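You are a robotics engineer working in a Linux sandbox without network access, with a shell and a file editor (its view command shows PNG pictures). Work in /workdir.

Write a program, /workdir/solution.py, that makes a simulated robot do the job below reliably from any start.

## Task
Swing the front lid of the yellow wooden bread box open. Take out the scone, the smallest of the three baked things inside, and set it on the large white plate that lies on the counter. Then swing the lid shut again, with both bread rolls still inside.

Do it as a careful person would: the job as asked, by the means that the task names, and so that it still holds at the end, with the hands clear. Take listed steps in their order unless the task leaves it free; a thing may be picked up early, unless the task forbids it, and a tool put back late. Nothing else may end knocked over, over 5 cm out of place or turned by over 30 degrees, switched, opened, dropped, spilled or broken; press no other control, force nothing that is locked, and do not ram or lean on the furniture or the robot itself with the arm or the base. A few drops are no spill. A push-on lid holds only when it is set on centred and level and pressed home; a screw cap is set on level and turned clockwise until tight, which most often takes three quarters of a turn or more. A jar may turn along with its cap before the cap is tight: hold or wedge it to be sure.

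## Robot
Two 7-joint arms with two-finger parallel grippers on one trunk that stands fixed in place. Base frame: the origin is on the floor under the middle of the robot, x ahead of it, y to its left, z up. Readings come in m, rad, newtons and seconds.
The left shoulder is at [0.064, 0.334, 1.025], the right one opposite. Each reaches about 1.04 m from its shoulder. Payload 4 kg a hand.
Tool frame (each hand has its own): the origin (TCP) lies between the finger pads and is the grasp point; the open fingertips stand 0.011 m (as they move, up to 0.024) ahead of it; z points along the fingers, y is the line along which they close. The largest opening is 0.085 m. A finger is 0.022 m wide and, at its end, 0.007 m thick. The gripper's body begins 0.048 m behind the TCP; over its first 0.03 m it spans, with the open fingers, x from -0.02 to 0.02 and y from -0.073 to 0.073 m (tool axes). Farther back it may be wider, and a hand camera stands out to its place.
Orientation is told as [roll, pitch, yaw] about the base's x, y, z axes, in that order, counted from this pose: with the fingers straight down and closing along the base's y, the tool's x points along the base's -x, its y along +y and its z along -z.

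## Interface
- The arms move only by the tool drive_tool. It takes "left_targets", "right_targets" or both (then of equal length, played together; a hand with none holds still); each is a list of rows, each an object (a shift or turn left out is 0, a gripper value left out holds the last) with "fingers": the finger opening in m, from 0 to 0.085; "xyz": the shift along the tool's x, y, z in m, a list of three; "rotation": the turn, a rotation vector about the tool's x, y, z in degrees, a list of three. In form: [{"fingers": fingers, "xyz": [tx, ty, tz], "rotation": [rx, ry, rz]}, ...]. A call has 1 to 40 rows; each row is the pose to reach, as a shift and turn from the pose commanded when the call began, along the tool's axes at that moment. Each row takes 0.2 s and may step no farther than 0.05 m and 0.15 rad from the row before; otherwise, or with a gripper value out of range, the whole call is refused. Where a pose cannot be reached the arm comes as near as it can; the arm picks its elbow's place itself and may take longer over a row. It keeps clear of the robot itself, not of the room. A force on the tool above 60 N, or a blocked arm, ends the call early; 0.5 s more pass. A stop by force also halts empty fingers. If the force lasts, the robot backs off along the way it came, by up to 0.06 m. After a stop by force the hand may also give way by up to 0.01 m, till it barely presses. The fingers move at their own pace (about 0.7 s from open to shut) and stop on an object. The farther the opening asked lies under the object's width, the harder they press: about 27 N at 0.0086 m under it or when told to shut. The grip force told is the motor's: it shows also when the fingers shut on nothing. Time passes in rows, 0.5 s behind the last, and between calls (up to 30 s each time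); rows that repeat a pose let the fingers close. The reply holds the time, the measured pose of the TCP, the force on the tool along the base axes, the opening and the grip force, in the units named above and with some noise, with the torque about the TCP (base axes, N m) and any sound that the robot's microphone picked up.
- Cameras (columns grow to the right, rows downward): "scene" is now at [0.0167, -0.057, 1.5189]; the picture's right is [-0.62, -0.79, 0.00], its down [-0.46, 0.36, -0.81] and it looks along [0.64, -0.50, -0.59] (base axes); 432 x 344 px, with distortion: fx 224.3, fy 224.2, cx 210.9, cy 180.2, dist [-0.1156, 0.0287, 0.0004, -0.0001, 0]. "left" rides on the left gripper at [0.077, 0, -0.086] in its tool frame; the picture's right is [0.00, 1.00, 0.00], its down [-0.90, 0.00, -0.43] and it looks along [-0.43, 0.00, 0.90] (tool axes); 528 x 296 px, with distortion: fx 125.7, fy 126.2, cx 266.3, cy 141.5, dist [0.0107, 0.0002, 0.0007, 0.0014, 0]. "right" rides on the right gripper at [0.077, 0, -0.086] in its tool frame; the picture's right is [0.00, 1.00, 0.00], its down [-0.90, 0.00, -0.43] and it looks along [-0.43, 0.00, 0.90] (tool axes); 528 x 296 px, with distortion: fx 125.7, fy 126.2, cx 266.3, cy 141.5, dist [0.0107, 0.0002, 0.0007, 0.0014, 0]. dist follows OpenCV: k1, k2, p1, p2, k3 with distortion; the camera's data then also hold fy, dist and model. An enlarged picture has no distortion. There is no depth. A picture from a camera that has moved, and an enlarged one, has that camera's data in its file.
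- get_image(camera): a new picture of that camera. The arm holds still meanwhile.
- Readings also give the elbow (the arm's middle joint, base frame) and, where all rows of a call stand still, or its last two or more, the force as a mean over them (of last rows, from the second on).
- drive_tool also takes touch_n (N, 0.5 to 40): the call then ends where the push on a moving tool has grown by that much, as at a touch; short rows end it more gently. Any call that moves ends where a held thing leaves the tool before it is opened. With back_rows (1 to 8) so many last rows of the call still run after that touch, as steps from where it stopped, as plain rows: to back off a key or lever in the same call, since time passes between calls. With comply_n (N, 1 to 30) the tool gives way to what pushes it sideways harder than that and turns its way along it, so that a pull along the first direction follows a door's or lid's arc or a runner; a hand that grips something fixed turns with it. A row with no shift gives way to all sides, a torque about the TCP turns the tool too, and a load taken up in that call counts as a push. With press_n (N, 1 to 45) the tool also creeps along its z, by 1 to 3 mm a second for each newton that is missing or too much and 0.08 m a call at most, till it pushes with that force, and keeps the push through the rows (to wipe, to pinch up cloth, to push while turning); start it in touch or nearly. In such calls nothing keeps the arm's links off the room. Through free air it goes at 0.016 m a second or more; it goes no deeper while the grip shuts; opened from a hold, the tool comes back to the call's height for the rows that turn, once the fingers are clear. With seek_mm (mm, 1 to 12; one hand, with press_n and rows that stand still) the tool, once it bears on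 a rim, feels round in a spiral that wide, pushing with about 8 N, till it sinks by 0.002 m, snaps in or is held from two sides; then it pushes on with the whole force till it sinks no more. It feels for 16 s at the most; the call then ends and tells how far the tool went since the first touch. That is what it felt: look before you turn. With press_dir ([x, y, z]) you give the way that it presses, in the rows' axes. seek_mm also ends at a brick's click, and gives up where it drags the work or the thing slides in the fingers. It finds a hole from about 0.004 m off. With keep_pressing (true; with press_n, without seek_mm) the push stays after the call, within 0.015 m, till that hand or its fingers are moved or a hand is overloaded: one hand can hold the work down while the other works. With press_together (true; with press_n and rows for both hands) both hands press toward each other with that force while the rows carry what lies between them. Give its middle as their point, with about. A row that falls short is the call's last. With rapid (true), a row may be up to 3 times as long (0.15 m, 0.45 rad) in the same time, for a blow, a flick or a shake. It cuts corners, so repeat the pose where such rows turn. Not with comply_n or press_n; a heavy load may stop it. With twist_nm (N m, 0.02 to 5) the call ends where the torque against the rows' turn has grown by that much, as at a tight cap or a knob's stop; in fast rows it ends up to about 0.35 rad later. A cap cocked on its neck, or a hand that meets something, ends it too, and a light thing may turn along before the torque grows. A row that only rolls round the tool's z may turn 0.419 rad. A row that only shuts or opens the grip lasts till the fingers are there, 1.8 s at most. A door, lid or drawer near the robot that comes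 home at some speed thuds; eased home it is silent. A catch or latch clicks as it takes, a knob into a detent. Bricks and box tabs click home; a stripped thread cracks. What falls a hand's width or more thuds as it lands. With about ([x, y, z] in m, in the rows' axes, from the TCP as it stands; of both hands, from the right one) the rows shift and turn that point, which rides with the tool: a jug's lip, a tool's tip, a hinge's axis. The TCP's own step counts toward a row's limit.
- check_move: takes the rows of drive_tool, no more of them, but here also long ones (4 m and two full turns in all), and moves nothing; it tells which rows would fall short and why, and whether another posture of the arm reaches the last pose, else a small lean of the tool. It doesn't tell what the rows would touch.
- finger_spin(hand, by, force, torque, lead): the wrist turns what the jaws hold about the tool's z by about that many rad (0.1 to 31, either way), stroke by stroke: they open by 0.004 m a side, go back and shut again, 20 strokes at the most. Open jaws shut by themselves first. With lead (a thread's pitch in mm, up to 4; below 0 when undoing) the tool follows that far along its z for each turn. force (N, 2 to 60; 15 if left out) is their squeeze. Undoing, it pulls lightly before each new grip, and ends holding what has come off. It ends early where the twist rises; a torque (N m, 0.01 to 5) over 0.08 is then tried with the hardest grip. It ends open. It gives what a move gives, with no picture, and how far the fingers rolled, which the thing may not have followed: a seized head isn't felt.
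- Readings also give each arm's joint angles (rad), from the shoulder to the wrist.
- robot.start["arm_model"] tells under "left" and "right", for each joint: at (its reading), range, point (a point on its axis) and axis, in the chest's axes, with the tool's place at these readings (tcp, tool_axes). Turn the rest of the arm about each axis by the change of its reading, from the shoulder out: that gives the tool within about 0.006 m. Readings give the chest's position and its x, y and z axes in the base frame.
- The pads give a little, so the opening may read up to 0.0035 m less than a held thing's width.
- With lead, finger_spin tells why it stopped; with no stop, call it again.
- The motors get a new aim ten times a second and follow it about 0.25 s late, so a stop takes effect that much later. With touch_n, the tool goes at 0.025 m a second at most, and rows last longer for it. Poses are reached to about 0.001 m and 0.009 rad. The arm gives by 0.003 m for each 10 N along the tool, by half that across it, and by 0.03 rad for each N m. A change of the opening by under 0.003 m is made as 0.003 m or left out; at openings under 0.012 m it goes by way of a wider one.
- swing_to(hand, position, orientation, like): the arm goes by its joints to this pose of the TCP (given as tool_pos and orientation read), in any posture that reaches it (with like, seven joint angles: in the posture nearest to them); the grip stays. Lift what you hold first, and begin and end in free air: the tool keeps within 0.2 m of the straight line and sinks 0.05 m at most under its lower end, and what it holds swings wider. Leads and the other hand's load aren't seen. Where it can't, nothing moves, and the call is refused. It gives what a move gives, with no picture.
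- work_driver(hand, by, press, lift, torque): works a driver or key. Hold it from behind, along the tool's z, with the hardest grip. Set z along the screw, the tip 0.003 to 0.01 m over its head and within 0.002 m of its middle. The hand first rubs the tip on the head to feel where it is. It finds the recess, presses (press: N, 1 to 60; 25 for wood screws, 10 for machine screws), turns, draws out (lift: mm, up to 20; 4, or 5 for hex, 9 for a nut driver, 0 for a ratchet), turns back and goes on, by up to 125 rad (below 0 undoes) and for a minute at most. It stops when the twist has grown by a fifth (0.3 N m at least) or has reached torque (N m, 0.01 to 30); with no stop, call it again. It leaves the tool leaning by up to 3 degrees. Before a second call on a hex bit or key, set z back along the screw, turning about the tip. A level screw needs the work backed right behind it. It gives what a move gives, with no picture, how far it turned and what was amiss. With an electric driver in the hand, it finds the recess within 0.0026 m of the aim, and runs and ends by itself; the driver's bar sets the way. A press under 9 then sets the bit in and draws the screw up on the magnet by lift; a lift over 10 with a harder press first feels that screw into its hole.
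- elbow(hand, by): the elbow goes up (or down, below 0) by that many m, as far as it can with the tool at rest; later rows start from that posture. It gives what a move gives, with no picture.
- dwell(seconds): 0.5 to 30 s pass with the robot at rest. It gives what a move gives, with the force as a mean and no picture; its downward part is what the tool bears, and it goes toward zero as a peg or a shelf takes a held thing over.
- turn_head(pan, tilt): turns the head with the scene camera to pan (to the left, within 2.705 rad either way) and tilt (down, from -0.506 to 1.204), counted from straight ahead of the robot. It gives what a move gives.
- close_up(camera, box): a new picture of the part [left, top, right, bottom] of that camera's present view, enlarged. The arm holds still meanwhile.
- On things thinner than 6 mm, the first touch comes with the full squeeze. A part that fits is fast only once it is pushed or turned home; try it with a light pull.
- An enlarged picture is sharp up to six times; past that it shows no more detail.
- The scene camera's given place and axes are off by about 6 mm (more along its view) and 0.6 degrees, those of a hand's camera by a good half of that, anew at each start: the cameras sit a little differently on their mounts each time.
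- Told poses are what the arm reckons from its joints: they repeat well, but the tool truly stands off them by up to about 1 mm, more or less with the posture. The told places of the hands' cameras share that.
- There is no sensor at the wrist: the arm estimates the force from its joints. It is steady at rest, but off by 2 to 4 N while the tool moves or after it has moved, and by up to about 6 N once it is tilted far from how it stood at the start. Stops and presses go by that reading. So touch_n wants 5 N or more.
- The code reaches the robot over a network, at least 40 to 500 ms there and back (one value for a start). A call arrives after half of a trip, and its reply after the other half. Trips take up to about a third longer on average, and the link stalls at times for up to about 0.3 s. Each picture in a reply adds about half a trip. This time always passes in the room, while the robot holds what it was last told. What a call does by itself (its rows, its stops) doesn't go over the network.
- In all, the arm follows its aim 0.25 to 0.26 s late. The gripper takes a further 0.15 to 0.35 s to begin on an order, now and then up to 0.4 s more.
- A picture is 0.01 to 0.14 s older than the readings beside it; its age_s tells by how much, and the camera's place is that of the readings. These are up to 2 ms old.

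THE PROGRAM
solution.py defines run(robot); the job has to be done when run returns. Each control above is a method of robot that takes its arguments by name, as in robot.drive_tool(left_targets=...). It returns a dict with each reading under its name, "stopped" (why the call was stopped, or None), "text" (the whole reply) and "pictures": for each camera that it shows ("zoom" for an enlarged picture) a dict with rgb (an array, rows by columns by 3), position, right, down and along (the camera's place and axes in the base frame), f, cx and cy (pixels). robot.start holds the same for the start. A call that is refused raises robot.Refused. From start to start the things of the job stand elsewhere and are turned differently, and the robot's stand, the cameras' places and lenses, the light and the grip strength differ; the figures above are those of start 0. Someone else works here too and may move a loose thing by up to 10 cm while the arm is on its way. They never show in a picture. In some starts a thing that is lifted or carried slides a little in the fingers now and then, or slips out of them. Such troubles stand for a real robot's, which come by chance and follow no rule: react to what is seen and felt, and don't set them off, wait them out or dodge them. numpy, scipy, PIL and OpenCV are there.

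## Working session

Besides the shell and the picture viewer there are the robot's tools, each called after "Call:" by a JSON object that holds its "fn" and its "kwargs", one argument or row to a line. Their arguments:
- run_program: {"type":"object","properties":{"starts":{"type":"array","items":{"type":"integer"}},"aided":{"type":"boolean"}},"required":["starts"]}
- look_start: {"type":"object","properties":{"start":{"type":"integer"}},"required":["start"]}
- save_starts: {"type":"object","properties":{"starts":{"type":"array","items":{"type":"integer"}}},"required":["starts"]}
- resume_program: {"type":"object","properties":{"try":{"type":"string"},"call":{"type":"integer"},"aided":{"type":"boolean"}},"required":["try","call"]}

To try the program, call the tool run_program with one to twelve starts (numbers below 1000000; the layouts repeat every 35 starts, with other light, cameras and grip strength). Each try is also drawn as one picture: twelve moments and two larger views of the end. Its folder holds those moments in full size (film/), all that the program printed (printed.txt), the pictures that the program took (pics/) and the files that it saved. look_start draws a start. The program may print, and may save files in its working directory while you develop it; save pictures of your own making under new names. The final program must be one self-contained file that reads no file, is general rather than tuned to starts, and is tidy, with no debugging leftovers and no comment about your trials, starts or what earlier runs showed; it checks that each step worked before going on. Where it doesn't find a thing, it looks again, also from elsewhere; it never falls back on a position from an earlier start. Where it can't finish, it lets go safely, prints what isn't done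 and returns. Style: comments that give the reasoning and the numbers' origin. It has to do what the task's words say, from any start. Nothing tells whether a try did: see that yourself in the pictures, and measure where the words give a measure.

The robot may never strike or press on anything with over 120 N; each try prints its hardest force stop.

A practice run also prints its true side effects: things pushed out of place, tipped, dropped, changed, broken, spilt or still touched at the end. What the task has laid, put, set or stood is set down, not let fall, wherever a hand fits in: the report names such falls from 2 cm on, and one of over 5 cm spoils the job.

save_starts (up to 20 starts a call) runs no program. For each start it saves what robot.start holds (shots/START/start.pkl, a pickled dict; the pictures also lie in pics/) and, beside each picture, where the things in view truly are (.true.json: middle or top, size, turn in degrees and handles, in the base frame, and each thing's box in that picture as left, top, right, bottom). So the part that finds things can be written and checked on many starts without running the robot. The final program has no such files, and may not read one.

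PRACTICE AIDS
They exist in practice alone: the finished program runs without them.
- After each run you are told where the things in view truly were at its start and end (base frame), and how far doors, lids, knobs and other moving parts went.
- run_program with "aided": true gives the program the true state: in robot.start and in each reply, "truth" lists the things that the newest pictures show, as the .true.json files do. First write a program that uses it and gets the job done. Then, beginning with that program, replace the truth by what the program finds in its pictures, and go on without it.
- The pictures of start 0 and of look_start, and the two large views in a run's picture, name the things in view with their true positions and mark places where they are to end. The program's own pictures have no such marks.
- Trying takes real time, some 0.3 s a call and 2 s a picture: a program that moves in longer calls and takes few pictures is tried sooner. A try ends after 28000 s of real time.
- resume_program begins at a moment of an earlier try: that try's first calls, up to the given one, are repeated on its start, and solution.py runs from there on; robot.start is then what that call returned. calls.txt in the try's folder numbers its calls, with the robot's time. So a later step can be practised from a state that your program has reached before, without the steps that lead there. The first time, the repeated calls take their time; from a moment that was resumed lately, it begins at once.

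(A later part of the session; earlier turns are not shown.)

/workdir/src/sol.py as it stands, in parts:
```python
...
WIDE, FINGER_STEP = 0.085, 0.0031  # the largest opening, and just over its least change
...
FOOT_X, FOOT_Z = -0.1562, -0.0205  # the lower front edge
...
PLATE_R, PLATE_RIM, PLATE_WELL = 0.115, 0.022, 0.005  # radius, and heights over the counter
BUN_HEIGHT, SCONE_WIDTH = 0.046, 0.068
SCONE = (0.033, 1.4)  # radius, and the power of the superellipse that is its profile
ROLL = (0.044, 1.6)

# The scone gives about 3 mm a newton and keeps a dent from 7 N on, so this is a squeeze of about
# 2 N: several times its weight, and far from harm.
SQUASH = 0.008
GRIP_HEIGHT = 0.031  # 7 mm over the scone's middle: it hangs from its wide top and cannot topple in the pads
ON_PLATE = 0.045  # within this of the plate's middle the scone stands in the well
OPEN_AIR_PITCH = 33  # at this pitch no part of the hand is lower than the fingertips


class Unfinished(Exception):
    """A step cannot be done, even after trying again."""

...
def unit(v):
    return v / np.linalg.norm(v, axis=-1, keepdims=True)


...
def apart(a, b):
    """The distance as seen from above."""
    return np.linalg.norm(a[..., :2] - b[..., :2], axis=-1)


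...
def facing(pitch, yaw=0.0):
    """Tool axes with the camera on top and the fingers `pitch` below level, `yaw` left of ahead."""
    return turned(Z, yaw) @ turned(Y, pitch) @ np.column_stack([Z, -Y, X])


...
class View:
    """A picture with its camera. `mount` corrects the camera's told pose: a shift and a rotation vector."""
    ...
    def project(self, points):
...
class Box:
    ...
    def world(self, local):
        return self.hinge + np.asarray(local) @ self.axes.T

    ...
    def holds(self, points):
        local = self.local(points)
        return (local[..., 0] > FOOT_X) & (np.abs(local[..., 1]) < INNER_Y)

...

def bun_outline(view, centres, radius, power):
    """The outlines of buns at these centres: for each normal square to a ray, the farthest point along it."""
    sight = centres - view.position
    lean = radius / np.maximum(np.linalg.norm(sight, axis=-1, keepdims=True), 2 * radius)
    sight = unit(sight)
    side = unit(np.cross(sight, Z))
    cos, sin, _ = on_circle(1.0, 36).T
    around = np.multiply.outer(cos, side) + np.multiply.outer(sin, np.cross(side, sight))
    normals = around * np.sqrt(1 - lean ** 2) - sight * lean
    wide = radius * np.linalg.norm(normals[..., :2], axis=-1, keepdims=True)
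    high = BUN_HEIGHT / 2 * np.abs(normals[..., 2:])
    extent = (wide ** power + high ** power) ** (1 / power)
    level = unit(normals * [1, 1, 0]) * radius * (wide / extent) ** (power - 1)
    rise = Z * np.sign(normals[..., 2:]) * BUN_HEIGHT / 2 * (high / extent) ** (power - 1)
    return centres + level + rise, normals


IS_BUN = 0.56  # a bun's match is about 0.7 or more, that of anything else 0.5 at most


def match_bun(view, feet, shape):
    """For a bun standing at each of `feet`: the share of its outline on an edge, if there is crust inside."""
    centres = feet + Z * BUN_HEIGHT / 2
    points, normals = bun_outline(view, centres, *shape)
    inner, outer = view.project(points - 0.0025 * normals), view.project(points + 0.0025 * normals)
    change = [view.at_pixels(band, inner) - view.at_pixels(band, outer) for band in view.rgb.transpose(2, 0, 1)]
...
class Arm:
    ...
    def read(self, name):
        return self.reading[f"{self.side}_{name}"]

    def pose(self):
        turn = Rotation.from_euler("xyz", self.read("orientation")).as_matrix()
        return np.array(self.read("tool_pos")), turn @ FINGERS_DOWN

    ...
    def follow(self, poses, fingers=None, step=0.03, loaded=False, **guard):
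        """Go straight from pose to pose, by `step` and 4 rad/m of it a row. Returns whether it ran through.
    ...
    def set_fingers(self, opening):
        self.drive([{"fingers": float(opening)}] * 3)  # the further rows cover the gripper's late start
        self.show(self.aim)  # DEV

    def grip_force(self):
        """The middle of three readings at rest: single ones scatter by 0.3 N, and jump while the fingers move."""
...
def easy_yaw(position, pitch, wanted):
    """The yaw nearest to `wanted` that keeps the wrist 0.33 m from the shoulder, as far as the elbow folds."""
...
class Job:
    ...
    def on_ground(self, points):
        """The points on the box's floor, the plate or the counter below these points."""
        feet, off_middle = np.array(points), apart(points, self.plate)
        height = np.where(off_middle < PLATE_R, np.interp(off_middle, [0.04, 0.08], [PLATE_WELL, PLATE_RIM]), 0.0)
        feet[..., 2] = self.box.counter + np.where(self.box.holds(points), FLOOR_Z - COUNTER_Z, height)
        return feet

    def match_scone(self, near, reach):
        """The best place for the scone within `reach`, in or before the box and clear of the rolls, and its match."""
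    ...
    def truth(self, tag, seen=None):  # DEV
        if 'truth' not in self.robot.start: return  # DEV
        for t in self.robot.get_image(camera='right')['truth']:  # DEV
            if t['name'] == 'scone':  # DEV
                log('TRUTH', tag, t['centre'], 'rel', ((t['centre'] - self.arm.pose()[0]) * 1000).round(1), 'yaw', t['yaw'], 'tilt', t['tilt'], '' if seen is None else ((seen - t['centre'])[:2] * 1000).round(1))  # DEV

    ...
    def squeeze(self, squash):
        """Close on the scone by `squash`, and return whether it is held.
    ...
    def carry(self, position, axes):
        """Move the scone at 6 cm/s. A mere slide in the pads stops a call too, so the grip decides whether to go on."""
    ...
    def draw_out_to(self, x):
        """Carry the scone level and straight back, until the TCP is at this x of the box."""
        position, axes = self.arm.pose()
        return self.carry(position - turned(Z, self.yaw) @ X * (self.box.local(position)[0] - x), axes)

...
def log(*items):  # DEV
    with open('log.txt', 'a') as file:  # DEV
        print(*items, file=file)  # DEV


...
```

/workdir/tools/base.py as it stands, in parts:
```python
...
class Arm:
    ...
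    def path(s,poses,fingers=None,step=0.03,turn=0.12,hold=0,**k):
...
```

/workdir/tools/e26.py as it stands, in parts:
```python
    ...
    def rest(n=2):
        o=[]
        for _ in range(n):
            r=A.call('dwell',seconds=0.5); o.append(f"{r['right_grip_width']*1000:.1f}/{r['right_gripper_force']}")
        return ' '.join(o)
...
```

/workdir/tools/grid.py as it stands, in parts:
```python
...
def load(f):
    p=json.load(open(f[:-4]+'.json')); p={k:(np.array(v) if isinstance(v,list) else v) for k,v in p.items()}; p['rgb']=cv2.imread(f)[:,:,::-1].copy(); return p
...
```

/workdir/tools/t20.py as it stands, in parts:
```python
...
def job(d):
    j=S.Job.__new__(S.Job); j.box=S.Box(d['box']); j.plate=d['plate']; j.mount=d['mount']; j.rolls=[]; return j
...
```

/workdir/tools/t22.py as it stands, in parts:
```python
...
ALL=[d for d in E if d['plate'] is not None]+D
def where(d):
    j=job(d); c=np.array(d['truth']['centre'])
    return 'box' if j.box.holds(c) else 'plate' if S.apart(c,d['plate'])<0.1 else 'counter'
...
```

```bash
cd /workdir && sed -n 460,900p src/sol.py
```

```text
    def show(self, aim):  # DEV
        r = self.reading  # DEV
        log('t', r['time_s'], self.pose()[0], 'err', ((self.pose()[0] - aim[0]) * 1000).round(1), 'F', self.read('force'), 'w', self.read('grip_width'), self.read('gripper_force'), 'q', np.round(self.read('joint angles'), 2), (r['stopped'] or '').split(';')[0], [l for l in r['text'].split('\n') if not l.startswith(('left_', 'right_', 'right joints', 'left joints', 'stopped', 'chest', 'head', 'time_s'))] or '')  # DEV

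    def go(self, position, axes=None, **options):
        """Go through free air, and check that the hand got there."""
        for _ in range(2):
            self.follow([(position, self.pose()[1] if axes is None else axes)], **options)
            if self.miss(position) < 0.006:
                return
        raise Unfinished(f"the {self.side} hand could not get to {np.round(position, 2)}")

    def back_off(self, distance):
        position, axes = self.pose()
        self.go(position - distance * axes[:, 2])

    def swing(self, position, axes, like):
        orientation = Rotation.from_matrix(axes @ FINGERS_DOWN).as_euler("xyz")
        self.reading = self.robot.swing_to(hand=self.side, position=position.tolist(),
                                           orientation=orientation.tolist(), like=like)
        self.show((position, axes))  # DEV
        if self.miss(position) > 0.02:
            raise Unfinished(f"the {self.side} arm could not swing to {np.round(position, 2)}")

    def set_fingers(self, opening):
        self.drive([{"fingers": float(opening)}] * 3)  # the further rows cover the gripper's late start
        self.show(self.aim)  # DEV

    def grip_force(self):
        """The middle of three readings at rest: single ones scatter by 0.3 N, and jump while the fingers move."""
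        forces = []
        for _ in range(3):
            self.reading = self.robot.dwell(seconds=0.5)
            forces.append(self.read("gripper_force"))
        log('  grip', self.read('grip_width'), forces)  # DEV
        return np.median(forces)


def easy_yaw(position, pitch, wanted):
    """The yaw nearest to `wanted` that keeps the wrist 0.33 m from the shoulder, as far as the elbow folds."""
    for yaw in sorted(range(-70, 71, 2), key=lambda yaw: abs(yaw - wanted)):
        wrist = position - WRIST_BEHIND * facing(pitch, yaw)[:, 2]
        if np.linalg.norm(wrist - SHOULDER) > 0.33:
            return yaw
    return wanted


# The job

class Job:
    def __init__(self, robot):
        self.robot = robot
        self.arm = Arm(robot, "right")
        self.mount = np.zeros(6)
        self.box = self.plate = None
        self.rolls = []
        self.yaw = 0.0  # the hand's heading while it handles the scone
        self.hang = None  # while the scone is in the fingers: the TCP's height over its foot
        self.look_pose = None  # from where the scone was seen on the plate

    # Pictures

    def picture(self, of=None):
        """A picture from the hand's camera, enlarged to the points `of` if they are given."""
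        if of is None:
            return self.robot.get_image(camera="right")["pictures"]["right"]
        lens, (position, axes) = self.robot.start["pictures"]["right"], self.arm.pose()
        local = ((of - position) @ axes - CAMERA_AT) @ CAMERA_AXES
        pixels = [lens["cx"], lens["cy"]] + lens["f"] * local[:, :2] / np.maximum(local[:, 2:], 0.01)
        pixels = np.clip(pixels, 0, lens["rgb"].shape[1::-1])
        if np.ptp(pixels, axis=0).min() < 10:  # out of view
            return self.picture()
        frame = [int(side) for side in (*pixels.min(axis=0), *pixels.max(axis=0))]
        return self.robot.close_up(camera="right", box=frame)["pictures"]["zoom"]

    def look(self, of=None):
        return View(self.picture(of), self.mount)

    def head_look(self):
        return View(self.robot.get_image(camera="scene")["pictures"]["scene"])

    def stand_before_box(self, local, pitch):
        self.arm.go(self.box.world(local), self.box.axes @ facing(pitch), fingers=WIDE)

    def front_picture(self, aside=0.0):
        """A picture of the box and the fingertips, from low enough to see under the open lid."""
        self.stand_before_box([-0.275, aside, 0.085], 20)
        corners = self.box.world(np.vstack([on_arc(SIDE_R + 0.01, np.linspace(-5, 70, 6), y) for y in (-0.22, 0.22)]))
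        position, axes = self.arm.pose()
        return self.picture(np.vstack([corners, position - 0.025 * (axes[:, 0] + axes[:, 2])]))

    # The lid

    def survey(self):
        """Find the box, measure it from far, from the front and from near the knob; return the lid's angle."""
        for yaw in (0, 25, -25):
            self.arm.go(LOOKOUT, facing(20, yaw), fingers=WIDE)
            overview = self.picture()
            self.box = search_box(View(overview))
            if self.box is None:
                continue
            front = self.front_picture()
            self.stand_before_box([-0.21, 0, 0.043], 28)
            self.box, self.mount, share = calibrate(self.box, front, [overview, self.picture()])
            log('box', self.box.params, self.mount, share)  # DEV
            if share > 0.6:
                return lid_angle(self.box, View(front, self.mount))
        raise Unfinished("the bread box was not found")

    def look_at_lid(self):
        """The lid's angle. The box is loose, so it is measured anew if it isn't where it was."""
        view = View(self.front_picture(), self.mount)
        box, share = refine_box(self.box, view, (0.008, 0.004))
        log('refit', (box.params - self.box.params) * [1000, 1000, 1000, 1], share, 'lid', round(lid_angle(box, view), 1))  # DEV
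        if share < 0.5 or apart(box.hinge, self.box.hinge) > 0.006:
            return self.survey()
        return lid_angle(box, view)

    def knob_pose(self, angle, back=0.0):
        """The hand's pose at the knob, with the TCP 15 mm short of it so that the fingertips clear the lid.

        The knob is round and turns in the pads. The hand is steep at the bottom, to clear the plate
        and the scone, and flat at the top, for its camera to clear the things on the box.
        """
        axes = self.box.axes @ facing(np.interp(angle, [0, LID_OPEN], [36, 20]))
        return self.box.world(on_arc(KNOB_R, KNOB_ANGLE + angle, 0.0)) - (0.015 + back) * axes[:, 2], axes

    def swing_lid(self, start, end):
        """Take the knob, lead it along its arc, and ease it over the last 5 degrees to the stop."""
        arm = self.arm
        arm.go(*self.knob_pose(start, 0.05), fingers=0.04)
        arm.follow([self.knob_pose(start)], touch_n=10)
        arm.set_fingers(KNOB_WIDTH - 0.0075)  # about 20 N
        if abs(arm.read("grip_width") - KNOB_WIDTH) < 0.005:
            angles = np.linspace(start, end, 2 + int(abs(end - start) / 2.5))[1:]
            arc = [self.knob_pose(angle) for angle in angles]
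            if arm.follow(arc[:-2], loaded=True):
                arm.follow(arc[-2:], step=0.001, loaded=True, touch_n=8)
        arm.set_fingers(0.04)
        arm.back_off(0.05)

    def set_lid(self, angle, goal, slack):
        for _ in range(3):
            self.swing_lid(np.clip(angle, 0, LID_OPEN), goal)
            angle = self.look_at_lid()
            if abs(angle - goal) < slack:
                return
        raise Unfinished(f"the lid stays at {angle:.0f} degrees")

    # Finding the buns and the plate

    def look_inside(self, scone_count):
        """Check that the box holds both rolls and so many scones, and return the scones."""
        for aside in (0.0, 0.07, -0.07):
            scones, self.rolls = search_buns(View(self.front_picture(aside), self.mount), self.box.floor_spots())
            if len(scones) == scone_count and len(self.rolls) == 2:
                return scones
        raise Unfinished(f"the box shows {len(self.rolls)} rolls and {len(scones)} scones")

    def see_plate(self):
        """Look for the plate from where the arm is: by the hand's camera, else by the less exact one in the head."""
        for look in (self.look, self.head_look):
            plate = search_plate(look(), self.box.counter, self.plate)
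            if plate is not None:
                self.plate = plate
                return True
        return False

    def find_plate(self):
        """Look for the plate, if need be from other places and all over the counter."""
        if self.see_plate():
            return
        self.plate = None
        for aside, yaw in ((0.0, 0), (0.2, -25), (-0.15, 25)):
            self.arm.go(LOOKOUT + aside * Y, facing(20, yaw))
            if self.see_plate():
                return
        raise Unfinished("the plate was not found")

    def on_ground(self, points):
        """The points on the box's floor, the plate or the counter below these points."""
        feet, off_middle = np.array(points), apart(points, self.plate)
        height = np.where(off_middle < PLATE_R, np.interp(off_middle, [0.04, 0.08], [PLATE_WELL, PLATE_RIM]), 0.0)
        feet[..., 2] = self.box.counter + np.where(self.box.holds(points), FLOOR_Z - COUNTER_Z, height)
        return feet

    def match_scone(self, near, reach):
        """The best place for the scone within `reach`, in or before the box and clear of the rolls, and its match."""
        feet = self.on_ground(spots_round(near, reach, 0.003))
        free = self.box.holds(feet) | (self.box.local(feet)[:, 0] < FOOT_X)
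        for roll in self.rolls:
            free &= apart(feet, roll) > SCONE_WIDTH
        half = reach + SCONE_WIDTH / 2
        view = self.look(near + grid([-half, half], [-half, half], [0, BUN_HEIGHT]))
        match = match_bun(view, feet, SCONE) * free
        log('  scone', reach, feet[match.argmax()], match.max().round(2))  # DEV
        return feet[match.argmax()], match.max()

    def see_scone(self, near):
        """The scone's foot, or None. It is sought close by, then widely; only a close-up counts as proof."""
        scone, match = self.match_scone(near, 0.04)
        if match < IS_BUN or apart(scone, near) > 0.03:
            scone, match = self.match_scone(self.match_scone(near, 0.2)[0], 0.04)
        self.truth('see', scone)  # DEV
        return scone if match > IS_BUN else None

    def truth(self, tag, seen=None):  # DEV
        if 'truth' not in self.robot.start: return  # DEV
        for t in self.robot.get_image(camera='right')['truth']:  # DEV
            if t['name'] == 'scone':  # DEV
                log('TRUTH', tag, t['centre'], 'rel', ((t['centre'] - self.arm.pose()[0]) * 1000).round(1), 'yaw', t['yaw'], 'tilt', t['tilt'], '' if seen is None else ((seen - t['centre'])[:2] * 1000).round(1))  # DEV

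    def find_scone(self, near):
        """Look for the scone from here, from higher up (out from under the lid), from the front and from afar."""
        position, axes = self.arm.pose()
        x, y, z = self.box.local(position)
        stands = [(self.box.world([min(x, -0.2), y, z + 0.05]), axes),
                  (self.box.world([-0.275, 0, 0.12]), self.box.axes @ facing(20)), (LOOKOUT, facing(20))]
        while (scone := self.see_scone(near)) is None:
            if not stands:
                raise Unfinished("the scone was lost from sight")
            self.arm.go(*stands.pop(0))
        return scone

    # Handling the scone

    def lies_deep(self, scone):
        """Whether the hand's camera would meet the open lid before the pads are round the scone."""
        return self.box.holds(scone) and self.box.local(scone)[0] > -0.06

    def grip_pose(self, scone):
        """The hand's pose round the scone. Pictures place the scone 5 mm too near, which is added here."""
        x, y, _ = self.box.local(scone)
        if not self.box.holds(scone):
            self.yaw = easy_yaw(scone, OPEN_AIR_PITCH, self.yaw)
            position = scone + turned(Z, self.yaw) @ [0.005, 0.0, GRIP_HEIGHT]
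            # The fingertips reach 17 mm below the TCP, and must clear the plate's rim.
            position[2] = max(position[2], self.on_ground(scone + on_circle(0.055))[:, 2].max() + 0.02)
            return position, facing(OPEN_AIR_PITCH, self.yaw)
        # Near a side wall the hand comes in slanting, so that its knuckles stay 12 mm off the wall.
        overlap = abs(y) + KNUCKLES_Y + 0.012 - INNER_Y
        self.yaw = self.box.yaw + np.sign(y) * np.degrees(np.clip(overlap / KNUCKLES_BEHIND, 0, 0.4))
        if self.lies_deep(scone):
            # As flat, low and deep as the hand fits: its underside is 6 mm over the floor, its camera just off the lid.
            return self.box.world([min(x + 0.005, -0.022), y, FLOOR_Z + 0.036]), facing(15, self.yaw)
        return scone + turned(Z, self.yaw) @ [0.005, 0.0, GRIP_HEIGHT], facing(26, self.yaw)

    def reach_round(self, scone):
        """Put the open fingers round the scone, after a last look from 9 cm off. Returns where it is."""
        for _ in range(4):
            position, axes = self.grip_pose(scone)
            self.arm.go(position - 0.09 * axes[:, 2], axes, fingers=WIDE)
            expected, scone = scone, self.find_scone(scone)
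            if apart(scone, expected) < 0.012 and self.arm.miss(position) < 0.1:
                position, axes = self.grip_pose(scone)
                self.arm.follow([(position - 0.05 * axes[:, 2], axes), (position, axes)], touch_n=8)
                return scone
        raise Unfinished("the scone does not stay in one place")

    def squeeze(self, squash):
        """Close on the scone by `squash`, and return whether it is held.

        The scone yields late, so a long stroke of the fingers would strike it with far more than the
        final squeeze: they go by their least steps. If they feel nothing at the end, the scone may lie
        on its side and be narrower. Then they go on until they feel it, and one step more.
        """
        openings = SCONE_WIDTH - squash + FINGER_STEP * np.arange(4, -8, -1)
        for opening in openings[:5]:
            self.arm.set_fingers(opening)
        felt = self.arm.grip_force() > 0.55
        for opening in openings[5:] if not felt else ():
            self.arm.set_fingers(opening)
            if felt:
                break
            felt = self.arm.grip_force() > 0.55
        self.truth('squeezed')  # DEV
        return felt

    def holding(self):
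        """Empty fingers read 0.3 N at most."""
        return self.arm.read("gripper_force") > 0.9 or self.arm.grip_force() > 0.35

    def carry(self, position, axes):
        """Move the scone at 6 cm/s. A mere slide in the pads stops a call too, so the grip decides whether to go on."""
        for _ in range(5):
            self.arm.follow([(position, axes)], step=0.016)
            self.truth('carry')  # DEV
            if not self.holding():
                self.hang = None
                return False
            if self.arm.miss(position) < 0.006:
                return True
        return False

    def draw_out_to(self, x):
        """Carry the scone level and straight back, until the TCP is at this x of the box."""
        position, axes = self.arm.pose()
        return self.carry(position - turned(Z, self.yaw) @ X * (self.box.local(position)[0] - x), axes)

    def bring_to_plate(self):
        """Carry the scone over the plate's middle, only 15 mm higher than the rim, so that a slip does no harm."""
        position, axes = self.arm.pose()
        position[2] = self.box.counter + PLATE_RIM + 0.015 + self.hang
        if not self.carry(position, axes):
            return
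        if self.box.holds(position) and not self.draw_out_to(FOOT_X - 0.06):
            return
        for _ in range(4):  # the plate is looked at again from above, and followed if it was moved
            position[:2] = self.plate[:2]
            self.yaw = easy_yaw(position, OPEN_AIR_PITCH, self.yaw)
            if not self.carry(position, facing(OPEN_AIR_PITCH, self.yaw)):
                return
            if not self.see_plate() or apart(self.plate, position) < 0.015:
                return

    def let_go(self):
        """Lower the scone, if it is held, onto what is below it; then open the fingers and draw back."""
        if self.hang is not None:
            position, axes = self.arm.pose()
            self.arm.follow([(self.on_ground(position) + self.hang * Z, axes)], step=0.004, touch_n=6)
            self.hang = None
        self.truth('let go')  # DEV
        self.arm.set_fingers(WIDE)
        self.arm.back_off(0.09)

    def move_scone(self, scone):
        """Grip the scone once and take it as far as that grip allows. Returns where it is seen afterwards.

        Deep in the box only the fingertips get to it. They cannot lift it safely, but they can draw
        it forward over the floor to where the whole pads fit round it.
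        """
        scone = self.reach_round(scone)
        if self.lies_deep(scone):
            if self.squeeze(0.008):
                self.draw_out_to(-0.095)
        elif self.squeeze(0.0105):
            self.hang = self.arm.pose()[0][2] - scone[2]
            self.bring_to_plate()
        near = self.arm.pose()[0]
        self.let_go()
        if not self.box.holds(near):
            self.find_plate()
        return self.find_scone(self.on_ground(near))

    def put_on_plate(self, scone):
        for _ in range(8):
            if apart(scone, self.plate) < ON_PLATE:
                self.look_pose = self.arm.pose()
                return
            scone = self.move_scone(scone)
        raise Unfinished("the scone keeps slipping")

    # The steps

    def open_lid(self):
        Arm(self.robot, "left").go(LEFT_REST, step=0.04)
        self.arm.swing(LOOKOUT, facing(20), LOOKOUT_JOINTS)
        self.set_lid(self.survey(), LID_OPEN, slack=3.0)

    def serve_scone(self):
        scone, = self.look_inside(1)
        # The arm now hides much of the plate, so the head's first picture gives the lead.
        self.plate = search_plate(View(self.robot.start["pictures"]["scene"]), self.box.counter, None)
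        if self.plate is None:
            self.find_plate()
        self.put_on_plate(scone)

    def shut_lid(self):
        self.look_inside(0)
        self.set_lid(self.look_at_lid(), -1.0, slack=2.5)  # aimed a degree past shut, so that it ends at its stop

    def check_plate(self):
        """See that the scone still stands on the plate, and put it back if not. The hand ends clear of both."""
        position, axes = self.look_pose
        self.arm.go(position + 0.03 * Z, axes)
        self.find_plate()
        self.put_on_plate(self.find_scone(self.plate))
        self.arm.go(self.arm.pose()[0] + 0.06 * Z)

    def give_up(self):
        """Leave nothing in the hand. An open hand stays where it is."""
        try:
            if self.arm.read("grip_width") < WIDE - 0.005:
                self.let_go()
        except (Unfinished, self.robot.Refused) as reason:
            print(f"The hand could not draw back ({reason}).")


def log(*items):  # DEV
    with open('log.txt', 'a') as file:  # DEV
        print(*items, file=file)  # DEV


def run(robot):
    np.set_printoptions(precision=4, suppress=True, linewidth=200)  # DEV
    job = Job(robot)
    steps = [("open the lid", job.open_lid), ("set the scone on the plate", job.serve_scone),
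             ("shut the lid", job.shut_lid), ("check the plate", job.check_plate)]
    for done, (_, step) in enumerate(steps):
        try:
            step()
        except (Unfinished, robot.Refused) as reason:
            job.give_up()
            print(f"Not done: {', '.join(name for name, _ in steps[done:])} ({reason}).")
            return
    print("Done: the scone is on the plate, and the lid is shut on both rolls.")
```

```bash
cd /workdir && cat tools/t20.py; echo ------; cat tools/t22.py; echo -----; cat tools/t23.py; echo ----; cat tools/collect.py; ls runs | tail -50
```

```text
import sys,pickle,glob,importlib.util,numpy as np,cv2
spec=importlib.util.spec_from_file_location('sol','src/sol.py'); S=importlib.util.module_from_spec(spec); spec.loader.exec_module(S); S.log=lambda *a:None
from types import SimpleNamespace as NS
D=[]
for f in sorted(glob.glob('runs/0[3-9][0-9]_*/data.pkl')): D+=pickle.load(open(f,'rb'))
def job(d):
    j=S.Job.__new__(S.Job); j.box=S.Box(d['box']); j.plate=d['plate']; j.mount=d['mount']; j.rolls=[]; return j
if __name__=='__main__':
    ims=[]
    for i,d in enumerate(D):
        j=job(d); v=S.View(d['pic'],d['mount'])
        feet=j.on_ground(S.spots_round(d['near'],0.04,0.003)); m=S.match_bun(v,feet,S.SCONE); b=feet[m.argmax()]
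        t=d['truth']; e=((b-t['centre'])[:2]*1000).round()
        im=cv2.resize(np.ascontiguousarray(d['pic']['rgb'][...,::-1]),(264,148)); cv2.putText(im,f"{i} t{t['tilt']} {m.max():.2f} {e}",(3,12),0,0.42,(0,255,0),1); ims.append(im)
    cv2.imwrite('/tmp/t.png',np.vstack([np.hstack(ims[k:k+5]) for k in range(0,len(ims)//5*5,5)]))
------
import sys; sys.path.insert(0,'tools')
from t20 import *
E=pickle.load(open('tools/seen.pkl','rb'))
ALL=[d for d in E if d['plate'] is not None]+D
def where(d):
    j=job(d); c=np.array(d['truth']['centre'])
    return 'box' if j.box.holds(c) else 'plate' if S.apart(c,d['plate'])<0.1 else 'counter'
if __name__=='__main__':
  seen=set()
  for d in ALL:
    if where(d)!='plate': continue
    name=d.get('file','x/D%.3f'%d['plate'][1]).split('/')[1]
    if name in seen: continue
    seen.add(name)
    v=S.View(d['pic'],d['mount']); c=np.array(d['truth']['centre'])
    def st(P): 
        a=v.at(v.pale,P); a=a[np.isfinite(a)&(v.at(v.red,P)>50)]; return np.percentile(a,[5,50,95]).round(2)
    print(name[3:],'scone',st(c+np.vstack([S.on_circle(r) for r in (0.008,0.016,0.024)])),'well',st(d['plate']+np.vstack([S.on_circle(r)+[0,0,h] for r,h in ((0.06,0.002),(0.07,0.008))])[np.tile(np.abs(S.on_circle(1)[:,0])<0.6,2)]),'rim',st(d['plate']+S.on_circle(0.1)+[0,0,0.016])[1])
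-----
import sys; sys.path.insert(0,'tools')
from t22 import *
from multiprocessing import Pool
unit,ramp,Z=S.unit,S.ramp,S.Z
def outline(view,centres,radius,power,axis):
    sight=centres-view.position
    lean=radius/np.maximum(np.linalg.norm(sight,axis=-1,keepdims=True),2*radius); sight=unit(sight); side=unit(np.cross(sight,Z))
    cos,sin,_=S.on_circle(1.0,36).T
    around=np.multiply.outer(cos,side)+np.multiply.outer(sin,np.cross(side,sight))
    n=around*np.sqrt(1-lean**2)-sight*lean
    al=(n@axis)[...,None]; ac=n-al*axis
    wide=radius*np.linalg.norm(ac,axis=-1,keepdims=True); high=S.BUN_HEIGHT/2*np.abs(al)
    ext=(wide**power+high**power)**(1/power)
    return centres+unit(ac)*radius*(wide/ext)**(power-1)+axis*np.sign(al)*S.BUN_HEIGHT/2*(high/ext)**(power-1),n
def match(view,feet,axis):
    centres=feet+Z*(S.BUN_HEIGHT/2 if axis[2]>0.9 else 0.032)
    p,n=outline(view,centres,*S.SCONE,axis)
    i,o=view.project(p-0.0025*n),view.project(p+0.0025*n)
    ch=[view.at_pixels(b,i)-view.at_pixels(b,o) for b in view.rgb.transpose(2,0,1)]
    e=ramp(np.nan_to_num(np.linalg.norm(ch,axis=0)),23,46)
    crust=view.crust()
    ins=ramp(np.nan_to_num(np.mean([view.at(crust,centres+k*(p[::3]-centres)) for k in (0.3,0.7)],axis=(0,1))),0.2,0.55)
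    lit=ramp(np.nan_to_num(np.minimum(view.at_pixels(view.red,i),view.at_pixels(view.red,o)*100)),30,60)
    lit2=ramp(np.nan_to_num(np.minimum(view.at_pixels(view.red,i),view.at_pixels(view.red,o))),20,40)
    dp=np.abs(np.nan_to_num(view.at_pixels(view.pale,i)-view.at_pixels(view.pale,o)))
    return [e.mean(0)*ins,(e*lit).mean(0)*ins,(e*lit2).mean(0)*ins,(ramp(dp,0.04,0.12)*lit).mean(0)*ins]
AX=[Z]+[S.turned(Z,a)@S.X for a in range(0,180,30)]
def one(k):
    d=ALL[k]; j=job(d); v=S.View(d['pic'],d['mount']); c=np.array(d['truth']['centre'])
    feet=j.on_ground(S.spots_round(c,0.12,0.004)); feet=feet[j.box.holds(feet)|(j.box.local(feet)[:,0]<S.FOOT_X)]
    for y in (0,-0.11): feet=feet[S.apart(feet,j.box.world([-0.015,y,0]))>0.068]
    M=np.array([match(v,feet,a) for a in AX]); dist=S.apart(feet,c)
    px=v.project(c); H,W=v.red.shape
    return dict(k=k,where=where(d),tilt=d['truth']['tilt'],inview=0<px[0]<W and 0<px[1]<H,true=M[:,:,dist<0.012].max(2),mid=M[:,:,(dist>=0.02)&(dist<0.06)].max(2),false=M[:,:,dist>0.06].max(2))
if __name__=='__main__':
    R=Pool(8).map(one,range(len(ALL))); pickle.dump(R,open('/tmp/R.pkl','wb'))
    for w in ('box','counter','plate'):
      for lying in (0,1):
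        r=[x for x in R if x['where']==w and (40<x['tilt']<140)==lying and x['inview']]
        if not r: continue
        print(w,'lying' if lying else 'flat',len(r))
        for v in range(4):
            P=lambda a,q:np.percentile(a,q).round(2)
            print('  v',v,'true up',P([x['true'][0,v] for x in r],[0,10,50]),'all',P([x['true'][:,v].max() for x in r],[0,10,50]),'mid',P([x['mid'][:,v].max() for x in r],[50,100]),'false up',P([x['false'][0,v] for x in r],[90,100]),'all',P([x['false'][:,v].max() for x in r],[90,100]))
----


import pickle
def collect(robot):
    """practice only: lay the scone on its side at several places and record pictures"""
    job = Job(robot); arm = job.arm; data = []
    job.open_lid()
    scone, = job.look_inside(1)
    job.plate = search_plate(View(robot.start["pictures"]["scene"]), job.box.counter, None)
    scone = job.move_scone(scone)
    scone = job.reach_round(scone); job.squeeze(0.0105)
    job.hang = arm.pose()[0][2] - scone[2]
    p, R = arm.pose(); p[2] += 0.03
    job.carry(p, R); job.draw_out_to(FOOT_X - 0.08)
    rng = np.random.default_rng(int(abs(job.plate[1]) * 1e5))
    def T():
        for _ in range(2):
            for t in robot.get_image(camera='right')['truth'] + robot.get_image(camera='scene')['truth']:
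                if t['name'] == 'scone': return t
    def shots(c):
        foot = job.on_ground(np.array(c))
        for yaw, pitch, back in ((0, 33, 0.09), (-35, 33, 0.09), (30, 33, 0.1), (0, 60, 0.1), (0, 25, 0.2)):
            yaw = easy_yaw(foot, pitch, yaw); R = facing(pitch, yaw)
            arm.follow([(foot + [0, 0, 0.031] - back * R[:, 2], R)])
            near = foot + rng.normal(0, 0.008, 3) * [1, 1, 0]; half = 0.04 + SCONE_WIDTH / 2
            pic = job.picture(near + grid([-half, half], [-half, half], [0, 0.066]))
            data.append(dict(pic={k: v for k, v in pic.items()}, mount=job.mount, box=job.box.params, plate=job.plate, near=near, truth=T(), pitch=pitch, yaw=yaw, psi=psi))
    psi = 0; held_yaw = 0
    places = [job.plate.copy(), job.plate + [0.02, 0.17, 0], job.plate + [0.0, 0.0, 0], job.plate + [0.1, 0.13, 0]]
    try:
      for k, place in enumerate(places):
        turn = rng.uniform(-110, 110) if k else 0
        ground = job.on_ground(place); pitch = 90 if k else 112
        arm.follow([(np.array([*place[:2], 0.98]), facing(60 if k == 0 else 90, held_yaw))], step=0.015)
        arm.follow([(np.array([*place[:2], 0.98]), facing(pitch, held_yaw + turn))], step=0.015)
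        psi = psi + turn
        arm.follow([(ground + [0, 0, 0.031 if k else 0.036], arm.pose()[1])], step=0.005)
        arm.set_fingers(WIDE); arm.follow([(arm.pose()[0] + 0.06 * Z, arm.pose()[1])])
        arm.follow([(arm.pose()[0], facing(70, 0))])
        t = T(); print(k, 'psi', round(psi), t['centre'], t['yaw'], t['tilt'])
        shots(t['centre'])
        if t['tilt'] < 50: break
        if k < 3:
            c = np.array(T()['centre']); held_yaw = (psi + 90) % 180 - 90
            arm.follow([(c + [0, 0, 0.07], facing(70, 0)), (c + [0, 0, 0.06], facing(90, held_yaw)), (c + [0, 0, -0.003], facing(90, held_yaw))], step=0.02)
            job.squeeze(0.0105)
            arm.follow([(np.array([*c[:2], 0.98]), facing(90, held_yaw))], step=0.015)
    except Exception as e: print(repr(e))
    pickle.dump(data, open('data.pkl', 'wb'))
def run(robot):
    np.set_printoptions(precision=4, suppress=True, linewidth=200)
    collect(robot)
012_start6
013_start0
013_start1
013_start5
014_start5
015_start5
016_start0
017_start0
018_start5
019_start5
020_start5
021_start0
022_start5
023_start5
024_start0
025_start0
025_start31
025_start5
025_start6
026_start6
027_start10
027_start11
027_start13
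027_start14
027_start2
027_start3
027_start4
027_start7
028_start7
029_start5
030_start6
031_start13
031_start15
031_start16
031_start17
031_start18
031_start19
031_start20
031_start21
031_start5
031_start7
032_start16
033_start16
034_start16
035_start16
035_start21
036_start16
037_start16
038_start13
038_start19
```

```bash
cd /workdir && cat tools/lg.sh; cat tools/sm.py; nproc; ls tools
```

```text
#!/bin/bash
# compact log: lg.sh rundir from to
f=$(find $1 -name log.txt | head -1)
sed -n "${2:-1},${3:-999}p" $f | sed -E 's/err \[[^]]*\] //; s/ q \[[^]]*\]//; s/ +/ /g; s/\[ /[/g; s/ \]/]/g; s/\(right hand\)//; s/stopped in //' | cut -c1-${4:-130}
import sys,re
for d in sys.argv[1:]:
    out=[]; w=F=''
    for l in open(d+'/log.txt'):
        m=re.search(r' w ([\d.]+) ([\d.]+) ',l)
        if l.startswith('t ') and m: w,F=float(m[1])*1000,m[2]
        if l.startswith('  grip'):
            v=re.findall(r'[\d.]+',l); out.append(f"g{float(v[0])*1000:.1f}/{sorted(map(float,v[1:]))[1]}")
        if 'held thing' in l: out.append('L')
        if 'thud' in l: out.append('THUD')
        if 'blocked' in l: out.append('BLOCKED')
        m=re.match(r'TRUTH (sq|ca|le)\w+( go)? \[.*\] rel \[(.*)\] yaw (\S+) tilt (\d+)',l)
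        if m:
            r=[round(float(x)) for x in m[3].split()]
            out.append({'sq':'S','ca':'','le':'R'}[m[1]]+f"{r[0]},{r[2]}"+(f"t{m[5]}" if int(m[5])>2 else '')+(f"/{F}" if m[1]=='ca' else '')+(' |' if m[1]=='le' else ''))
    print(d.split('_')[-1],' '.join(out)[:600])
2
C.pkl
ba.py
base.py
cal.py
collect.py
data.py
e1.py
e2.py
e20.py
e21.py
e22.py
e23.py
e24.py
e25.py
e26.py
e3.py
e4.py
e5.py
e6.py
grid.py
kin.py
lg.sh
mont.py
seen.pkl
sm.py
sm.sh
summ.py
t1.py
t10.py
t2.py
t20.py
t21.py
t22.py
t23.py
t3.py
t4.py
tile.py
```

```bash
cd /workdir && cp src/sol.py src/sol_v3.py && python - <<'EOF'
s=open('src/sol.py').read()
def rep(a,b):
    global s
    assert s.count(a)==1,(s.count(a),a)
    s=s.replace(a,b)

rep('''# The scone gives about 3 mm a newton and keeps a dent from 7 N on, so this is a squeeze of about
# 2 N: several times its weight, and far from harm.
SQUASH = 0.008
''','''# The scone gives about 3 mm a newton and keeps a dent from 7 N on. So these squeezes are about
# 2 N to drag it and 3 N to lift it: several times its weight, and under half of what harms it.
DRAG_SQUASH, LIFT_SQUASH = 0.008, 0.0105
''')
rep('''ROLL = (0.044, 1.6)
''','''ROLL = (0.044, 1.6)
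SIDEWAYS = [np.array([np.cos(a), np.sin(a), 0.0]) for a in np.radians(range(0, 180, 30))]  # a toppled scone's axis
''')
rep('''def bun_outline(view, centres, radius, power):
    """The outlines of buns at these centres: for each normal square to a ray, the farthest point along it."""
''','''def bun_outline(view, centres, axis, radius, power):
    """The outlines of buns at these centres: for each normal square to a ray, the farthest point along it."""
''')
rep('''    wide = radius * np.linalg.norm(normals[..., :2], axis=-1, keepdims=True)
    high = BUN_HEIGHT / 2 * np.abs(normals[..., 2:])
    extent = (wide ** power + high ** power) ** (1 / power)
    level = unit(normals * [1, 1, 0]) * radius * (wide / extent) ** (power - 1)
    rise = Z * np.sign(normals[..., 2:]) * BUN_HEIGHT / 2 * (high / extent) ** (power - 1)
    return centres + level + rise, normals


IS_BUN = 0.56  # a bun's match is about 0.7 or more, that of anything else 0.5 at most


def match_bun(view, feet, shape):
    """For a bun standing at each of `feet`: the share of its outline on an edge, if there is crust inside."""
    centres = feet + Z * BUN_HEIGHT / 2
    points, normals = bun_outline(view, centres, *shape)
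''','''    along = (normals @ axis)[..., None]
    across = normals - along * axis
    wide, high = radius * np.linalg.norm(across, axis=-1, keepdims=True), BUN_HEIGHT / 2 * np.abs(along)
    extent = (wide ** power + high ** power) ** (1 / power)
    girth = unit(across) * radius * (wide / extent) ** (power - 1)
    rise = axis * np.sign(along) * BUN_HEIGHT / 2 * (high / extent) ** (power - 1)
    return centres + girth + rise, normals


def match_bun(view, feet, shape, axis=Z):
    """For a bun resting at each of `feet`: the share of its outline on an edge, if there is crust inside."""
    centres = feet + Z * (BUN_HEIGHT / 2 if axis[2] else shape[0])
    points, normals = bun_outline(view, centres, axis, *shape)
''')
rep('''OPEN_AIR_PITCH = 33  # at this pitch no part of the hand is lower than the fingertips
''','''OPEN_AIR_PITCH = 33  # at this pitch no part of the hand is lower than the fingertips

# A bun's outline matches a picture by about 0.7 or more, that of anything else seldom by over 0.5.
IS_BUN, PLAINLY_BUN = 0.56, 0.68
''')
rep('''        match = match_bun(view, feet, SCONE) * free
        log(''','''        match = match_bun(view, feet, SCONE) * free
        if match.max() < PLAINLY_BUN:
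            # It may have toppled. The best of several outlines fits anything a little better, which is taken
            # off; and within the box it fits too much else.
            lying = np.max([match_bun(view, feet, SCONE, axis) for axis in SIDEWAYS], axis=0) - 0.05
            log('   upright', match.max().round(2))  # DEV
            match = np.maximum(match, lying * free * ~self.box.holds(feet))
        log(''')
rep('''        """The scone's foot, or None. It is sought close by, then widely; only a close-up counts as proof."""
        scone, match = self.match_scone(near, 0.04)
        if match < IS_BUN or apart(scone, near) > 0.03:
            scone, match = self.match_scone(self.match_scone(near, 0.2)[0], 0.04)
''','''        """The scone's foot, or None. Unless it is plainly close by it is sought widely; only close-ups are proof."""
        finds = [self.match_scone(near, 0.04)]
        if finds[0][1] < PLAINLY_BUN or apart(finds[0][0], near) > 0.03:
            finds.append(self.match_scone(self.match_scone(near, 0.2)[0], 0.04))
        scone, match = max(finds, key=lambda find: find[1])
''')
rep('''        openings = SCONE_WIDTH - squash + FINGER_STEP * np.arange(4, -8, -1)
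        for opening in openings[:5]:
            self.arm.set_fingers(opening)
        felt = self.arm.grip_force() > 0.55
        for opening in openings[5:] if not felt else ():
            self.arm.set_fingers(opening)
            if felt:
                break
            felt = self.arm.grip_force() > 0.55
        self.truth('squeezed')  # DEV
        return felt
''','''        for steps_left in range(4, -1, -1):
            self.arm.set_fingers(SCONE_WIDTH - squash + steps_left * FINGER_STEP)
        if self.feels_scone():
            self.truth('squeezed')  # DEV
            return True
        for opening in np.arange(SCONE_WIDTH - squash - FINGER_STEP, BUN_HEIGHT - squash, -FINGER_STEP):
            self.arm.set_fingers(opening)
            if self.feels_scone():
                self.arm.set_fingers(opening - FINGER_STEP)
                self.truth('squeezed')  # DEV
                return True
        return False

    def feels_scone(self):
        """Empty fingers read 0.3 N at most; this leaves a margin over that."""
        return self.arm.grip_force() > 0.55
''')
rep('''        """Empty fingers read 0.3 N at most."""
''','''        """Whether the scone is still in the fingers: a high reading settles it, a low one is checked at rest."""
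''')
rep("Move the scone at 6 cm/s.","Move the scone at 8 cm/s.")
rep("self.squeeze(0.008)","self.squeeze(DRAG_SQUASH)")
rep("self.squeeze(0.0105)","self.squeeze(LIFT_SQUASH)")
open('src/sol.py','w').write(s)
EOF
cat > tools/t24.py <<'EOF'
import sys; sys.path.insert(0,'tools')
from t22 import *
import time
from multiprocessing import Pool
def one(k):
    d=ALL[k]; j=job(d); v=S.View(d['pic'],d['mount']); c=np.array(d['truth']['centre'])
    j.look=lambda of=None:v
    j.rolls=[j.box.world([-0.015,y,0]) for y in (0,-0.11)]
    px=v.project(c); H,W=v.red.shape
    if not(0<px[0]<W and 0<px[1]<H): return None
    f,m=j.match_scone(j.on_ground(c+[0.004,-0.005,0]),0.04)
    return where(d),40<d['truth']['tilt']<140,m,*((f-c)[:2]*1000)
if __name__=='__main__':
    R=[r for r in Pool(2).map(one,range(len(ALL))) if r]
    for w in ('box','counter','plate'):
      for l in (0,1):
        r=np.array([x[2:] for x in R if x[0]==w and x[1]==l])
        if len(r): print(w,l,len(r),'match',np.percentile(r[:,0],[0,10,25,50]).round(2),'ex',np.percentile(r[:,1],[0,10,50,90,100]).round(),'ey',np.percentile(r[:,2],[0,10,50,90,100]).round())
    d=ALL[-1]; j=job(d); v=S.View(d['pic'],d['mount']); j.look=lambda of=None:v; S.PLAINLY_BUN=2
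    t=time.time(); j.match_scone(d['near'],0.2); print(time.time()-t)
EOF
python tools/t24.py
```

```text
box 0 67 match [0.66 0.73 0.76 0.79] ex [-9. -6. -3. -3.  0.] ey [-3. -3.  0.  0.  0.]
counter 0 10 match [0.93 0.93 0.94 0.96] ex [-3. -3.  0.  6.  6.] ey [-3. -3.  0.  0.  0.]
counter 1 152 match [0.17 0.35 0.55 0.61] ex [-12.  -3.   3.   6.  33.] ey [-18.  -6.   6.  24.  33.]
plate 0 45 match [0.69 0.76 0.83 0.87] ex [-6. -3. -3.  0.  3.] ey [-6. -3.  0.  0.  0.]
plate 1 17 match [0.44 0.63 0.67 0.7 ] ex [-12.  -9.  -3.   8.  18.] ey [-36. -21.  -3.   3.   3.]
1.5748469829559326
```

```bash
cd /workdir && cat > tools/t25.py <<'EOF'
import sys; sys.path.insert(0,'tools')
from t22 import *
from multiprocessing import Pool
def one(k):
    d=ALL[k]
    if not 40<d['truth']['tilt']<140: return None
    j=job(d); v=S.View(d['pic'],d['mount']); c=np.array(d['truth']['centre'])
    j.look=lambda of=None:v
    j.rolls=[j.box.world([-0.015,y,0]) for y in (0,-0.11)]
    px=v.project(c); H,W=v.red.shape
    if not(0<px[0]<W and 0<px[1]<H): return None
    f,m=j.match_scone(j.on_ground(c+[0.004,-0.005,0]),0.04)
    return k,m,((f-c)[:2]*1000).round(),v.project(f+[0,0,0.03]),px
if __name__=='__main__':
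    R=[r for r in Pool(2).map(one,range(len(ALL))) if r]
    ok=[r for r in R if r[1]>0.56]
    print(len(R),len(ok),np.percentile([np.abs(r[2]).max() for r in ok],[50,75,90,100]))
    bad=[r for r in R if np.abs(r[2]).max()>12 or r[1]<0.5]
    ims=[]
    for k,m,e,p,q in bad[::max(1,len(bad)//15)][:15]:
        d=ALL[k]; im=np.ascontiguousarray(d['pic']['rgb'][...,::-1]).copy()
        cv2.circle(im,tuple(int(x) for x in p),5,(0,0,255),2); cv2.circle(im,tuple(int(x) for x in q),5,(0,255,0),2)
        im=cv2.resize(im,(264,148)); cv2.putText(im,f"{k} t{d['truth']['tilt']} {m:.2f} {e}",(3,12),0,0.42,(0,255,0),1); ims.append(im)
    cv2.imwrite('/tmp/t.png',np.vstack([np.hstack(ims[k:k+5]) for k in range(0,len(ims)//5*5,5)]))
EOF
python tools/t25.py
```

```text
169 126 [ 6.  6.  6. 36.]
```

View /tmp/t.png

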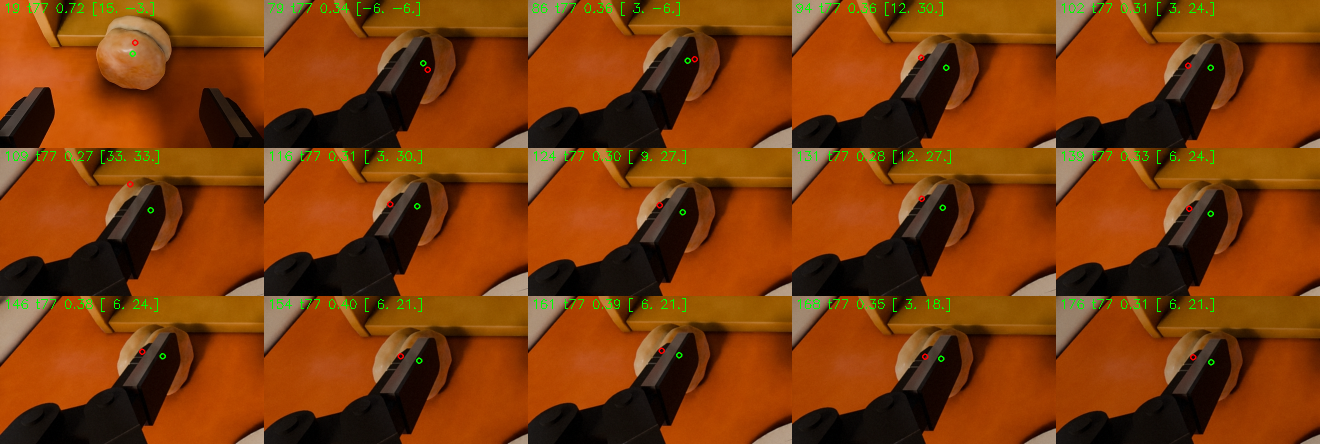

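```bash
cd /workdir && cat > tools/drop.py <<'EOF'


_bring = Job.bring_to_plate
def bring(self):
    """practice only: the first carry ends with the scone on its side or dropped"""
    if getattr(self, 'spoilt', False): return _bring(self)
    self.spoilt = True
    arm = self.arm
    rng = np.random.default_rng(int(abs(self.plate[1]) * 1e6))
    kind = {-25: 0, -30: 1, -35: 2}[int(round(self.box.hinge[1] * 20)) * 5]
    p, R = arm.pose(); p[2] = self.box.counter + PLATE_RIM + 0.015 + self.hang
    self.carry(p, R); self.draw_out_to(FOOT_X - 0.08)
    print('kind', kind)
    if kind == 0:   # dropped on the way
        p, R = arm.pose(); q = p.copy(); q[:2] = self.plate[:2] + unit(p[:2] - self.plate[:2]) * 0.1
        self.carry(q + 0.01 * Z, R); arm.set_fingers(WIDE)
    else:           # on its side, on the counter
        place = self.plate + unit((arm.pose()[0] - self.plate) * [1, 1, 0]) * (0.17 if kind == 1 else 0.08)
        place[0] = min(place[0], 0.70)
        yaw = rng.uniform(-60, 60)
        arm.follow([(np.array([*place[:2], 1.0]), facing(60, 0))], step=0.015)
        arm.follow([(np.array([*place[:2], 1.0]), facing(112, yaw))], step=0.015)
        arm.follow([(self.on_ground(place) + [0, 0, 0.04], arm.pose()[1])], step=0.005)
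        arm.set_fingers(WIDE); arm.follow([(arm.pose()[0] + 0.06 * Z, arm.pose()[1])])
        self.yaw = easy_yaw(place, 33, 0)
        arm.follow([(arm.pose()[0], facing(33, self.yaw))])
    self.truth('spoilt')
    self.hang = None
Job.bring_to_plate = bring
EOF
cat src/sol.py tools/drop.py > solution.py; python - <<'EOF'
import json,glob
for s in range(35):
    t=json.load(open(glob.glob(f'/workdir/shots/{s}/pics/*scene.true.json')[0])) if glob.glob(f'/workdir/shots/{s}/pics/*scene.true.json') else None
    if t is None: print(s,'?'); continue
    T=t if isinstance(t,list) else t.get('things',t)
    print(s,[(x['name'][:5],[round(v,2) for v in (x.get('centre') or x.get('top'))[:2]]) for x in T if x['name'] in('bread box','plate','white plate','large plate') or 'plate' in x['name'] or 'box' in x['name']][:2],end='; ')
EOF
```

```text
0 [('bread', [0.88, -0.3]), ('suppe', [0.6, -0.57])]; 1 [('bread', [0.88, -0.25]), ('suppe', [0.57, -0.3])]; 2 [('bread', [0.88, -0.3]), ('suppe', [0.62, -0.46])]; 3 [('bread', [0.88, -0.25]), ('suppe', [0.56, -0.34])]; 4 [('bread', [0.88, -0.25]), ('suppe', [0.59, -0.58])]; 5 [('bread', [0.88, -0.25]), ('suppe', [0.63, -0.4])]; 6 [('bread', [0.88, -0.25]), ('suppe', [0.61, -0.28])]; 7 [('bread', [0.88, -0.25]), ('suppe', [0.61, -0.3])]; 8 [('bread', [0.88, -0.35]), ('suppe', [0.58, -0.59])]; 9 [('bread', [0.88, -0.25]), ('suppe', [0.6, -0.48])]; 10 [('bread', [0.88, -0.3]), ('suppe', [0.6, -0.6])]; 11 [('bread', [0.88, -0.35]), ('suppe', [0.62, -0.52])]; 12 [('bread', [0.88, -0.25]), ('suppe', [0.58, -0.55])]; 13 [('bread', [0.88, -0.25]), ('suppe', [0.63, -0.41])]; 14 [('bread', [0.88, -0.25]), ('suppe', [0.62, -0.59])]; 15 [('bread', [0.88, -0.3]), ('suppe', [0.64, -0.37])]; 16 [('bread', [0.88, -0.25]), ('suppe', [0.64, -0.37])]; 17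 [('bread', [0.88, -0.25]), ('suppe', [0.63, -0.38])]; 18 [('bread', [0.88, -0.25]), ('suppe', [0.62, -0.5])]; 19 [('bread', [0.88, -0.25]), ('suppe', [0.6, -0.36])]; 20 [('bread', [0.88, -0.25]), ('suppe', [0.59, -0.55])]; 21 [('bread', [0.88, -0.25]), ('suppe', [0.65, -0.46])]; 22 [('bread', [0.88, -0.3]), ('suppe', [0.67, -0.51])]; 23 [('bread', [0.88, -0.3]), ('suppe', [0.63, -0.35])]; 24 [('bread', [0.88, -0.35]), ('suppe', [0.58, -0.45])]; 25 [('bread', [0.88, -0.3]), ('suppe', [0.6, -0.26])]; 26 [('bread', [0.88, -0.25]), ('suppe', [0.6, -0.32])]; 27 [('bread', [0.88, -0.35]), ('suppe', [0.64, -0.42])]; 28 [('bread', [0.88, -0.25]), ('suppe', [0.6, -0.3])]; 29 [('bread', [0.88, -0.25]), ('suppe', [0.64, -0.44])]; 30 [('bread', [0.88, -0.3]), ('suppe', [0.57, -0.35])]; 31 [('bread', [0.88, -0.25]), ('suppe', [0.65, -0.55])]; 32 [('bread', [0.88, -0.25]), ('suppe', [0.61, -0.28])]; 33 [('bread', [0.88, -0.25]), ('suppe', [0.64, -0.64])]; 34 [('bread', [0.88, -0.25]), ('suppe', [0.64, -0.38])]; 
```

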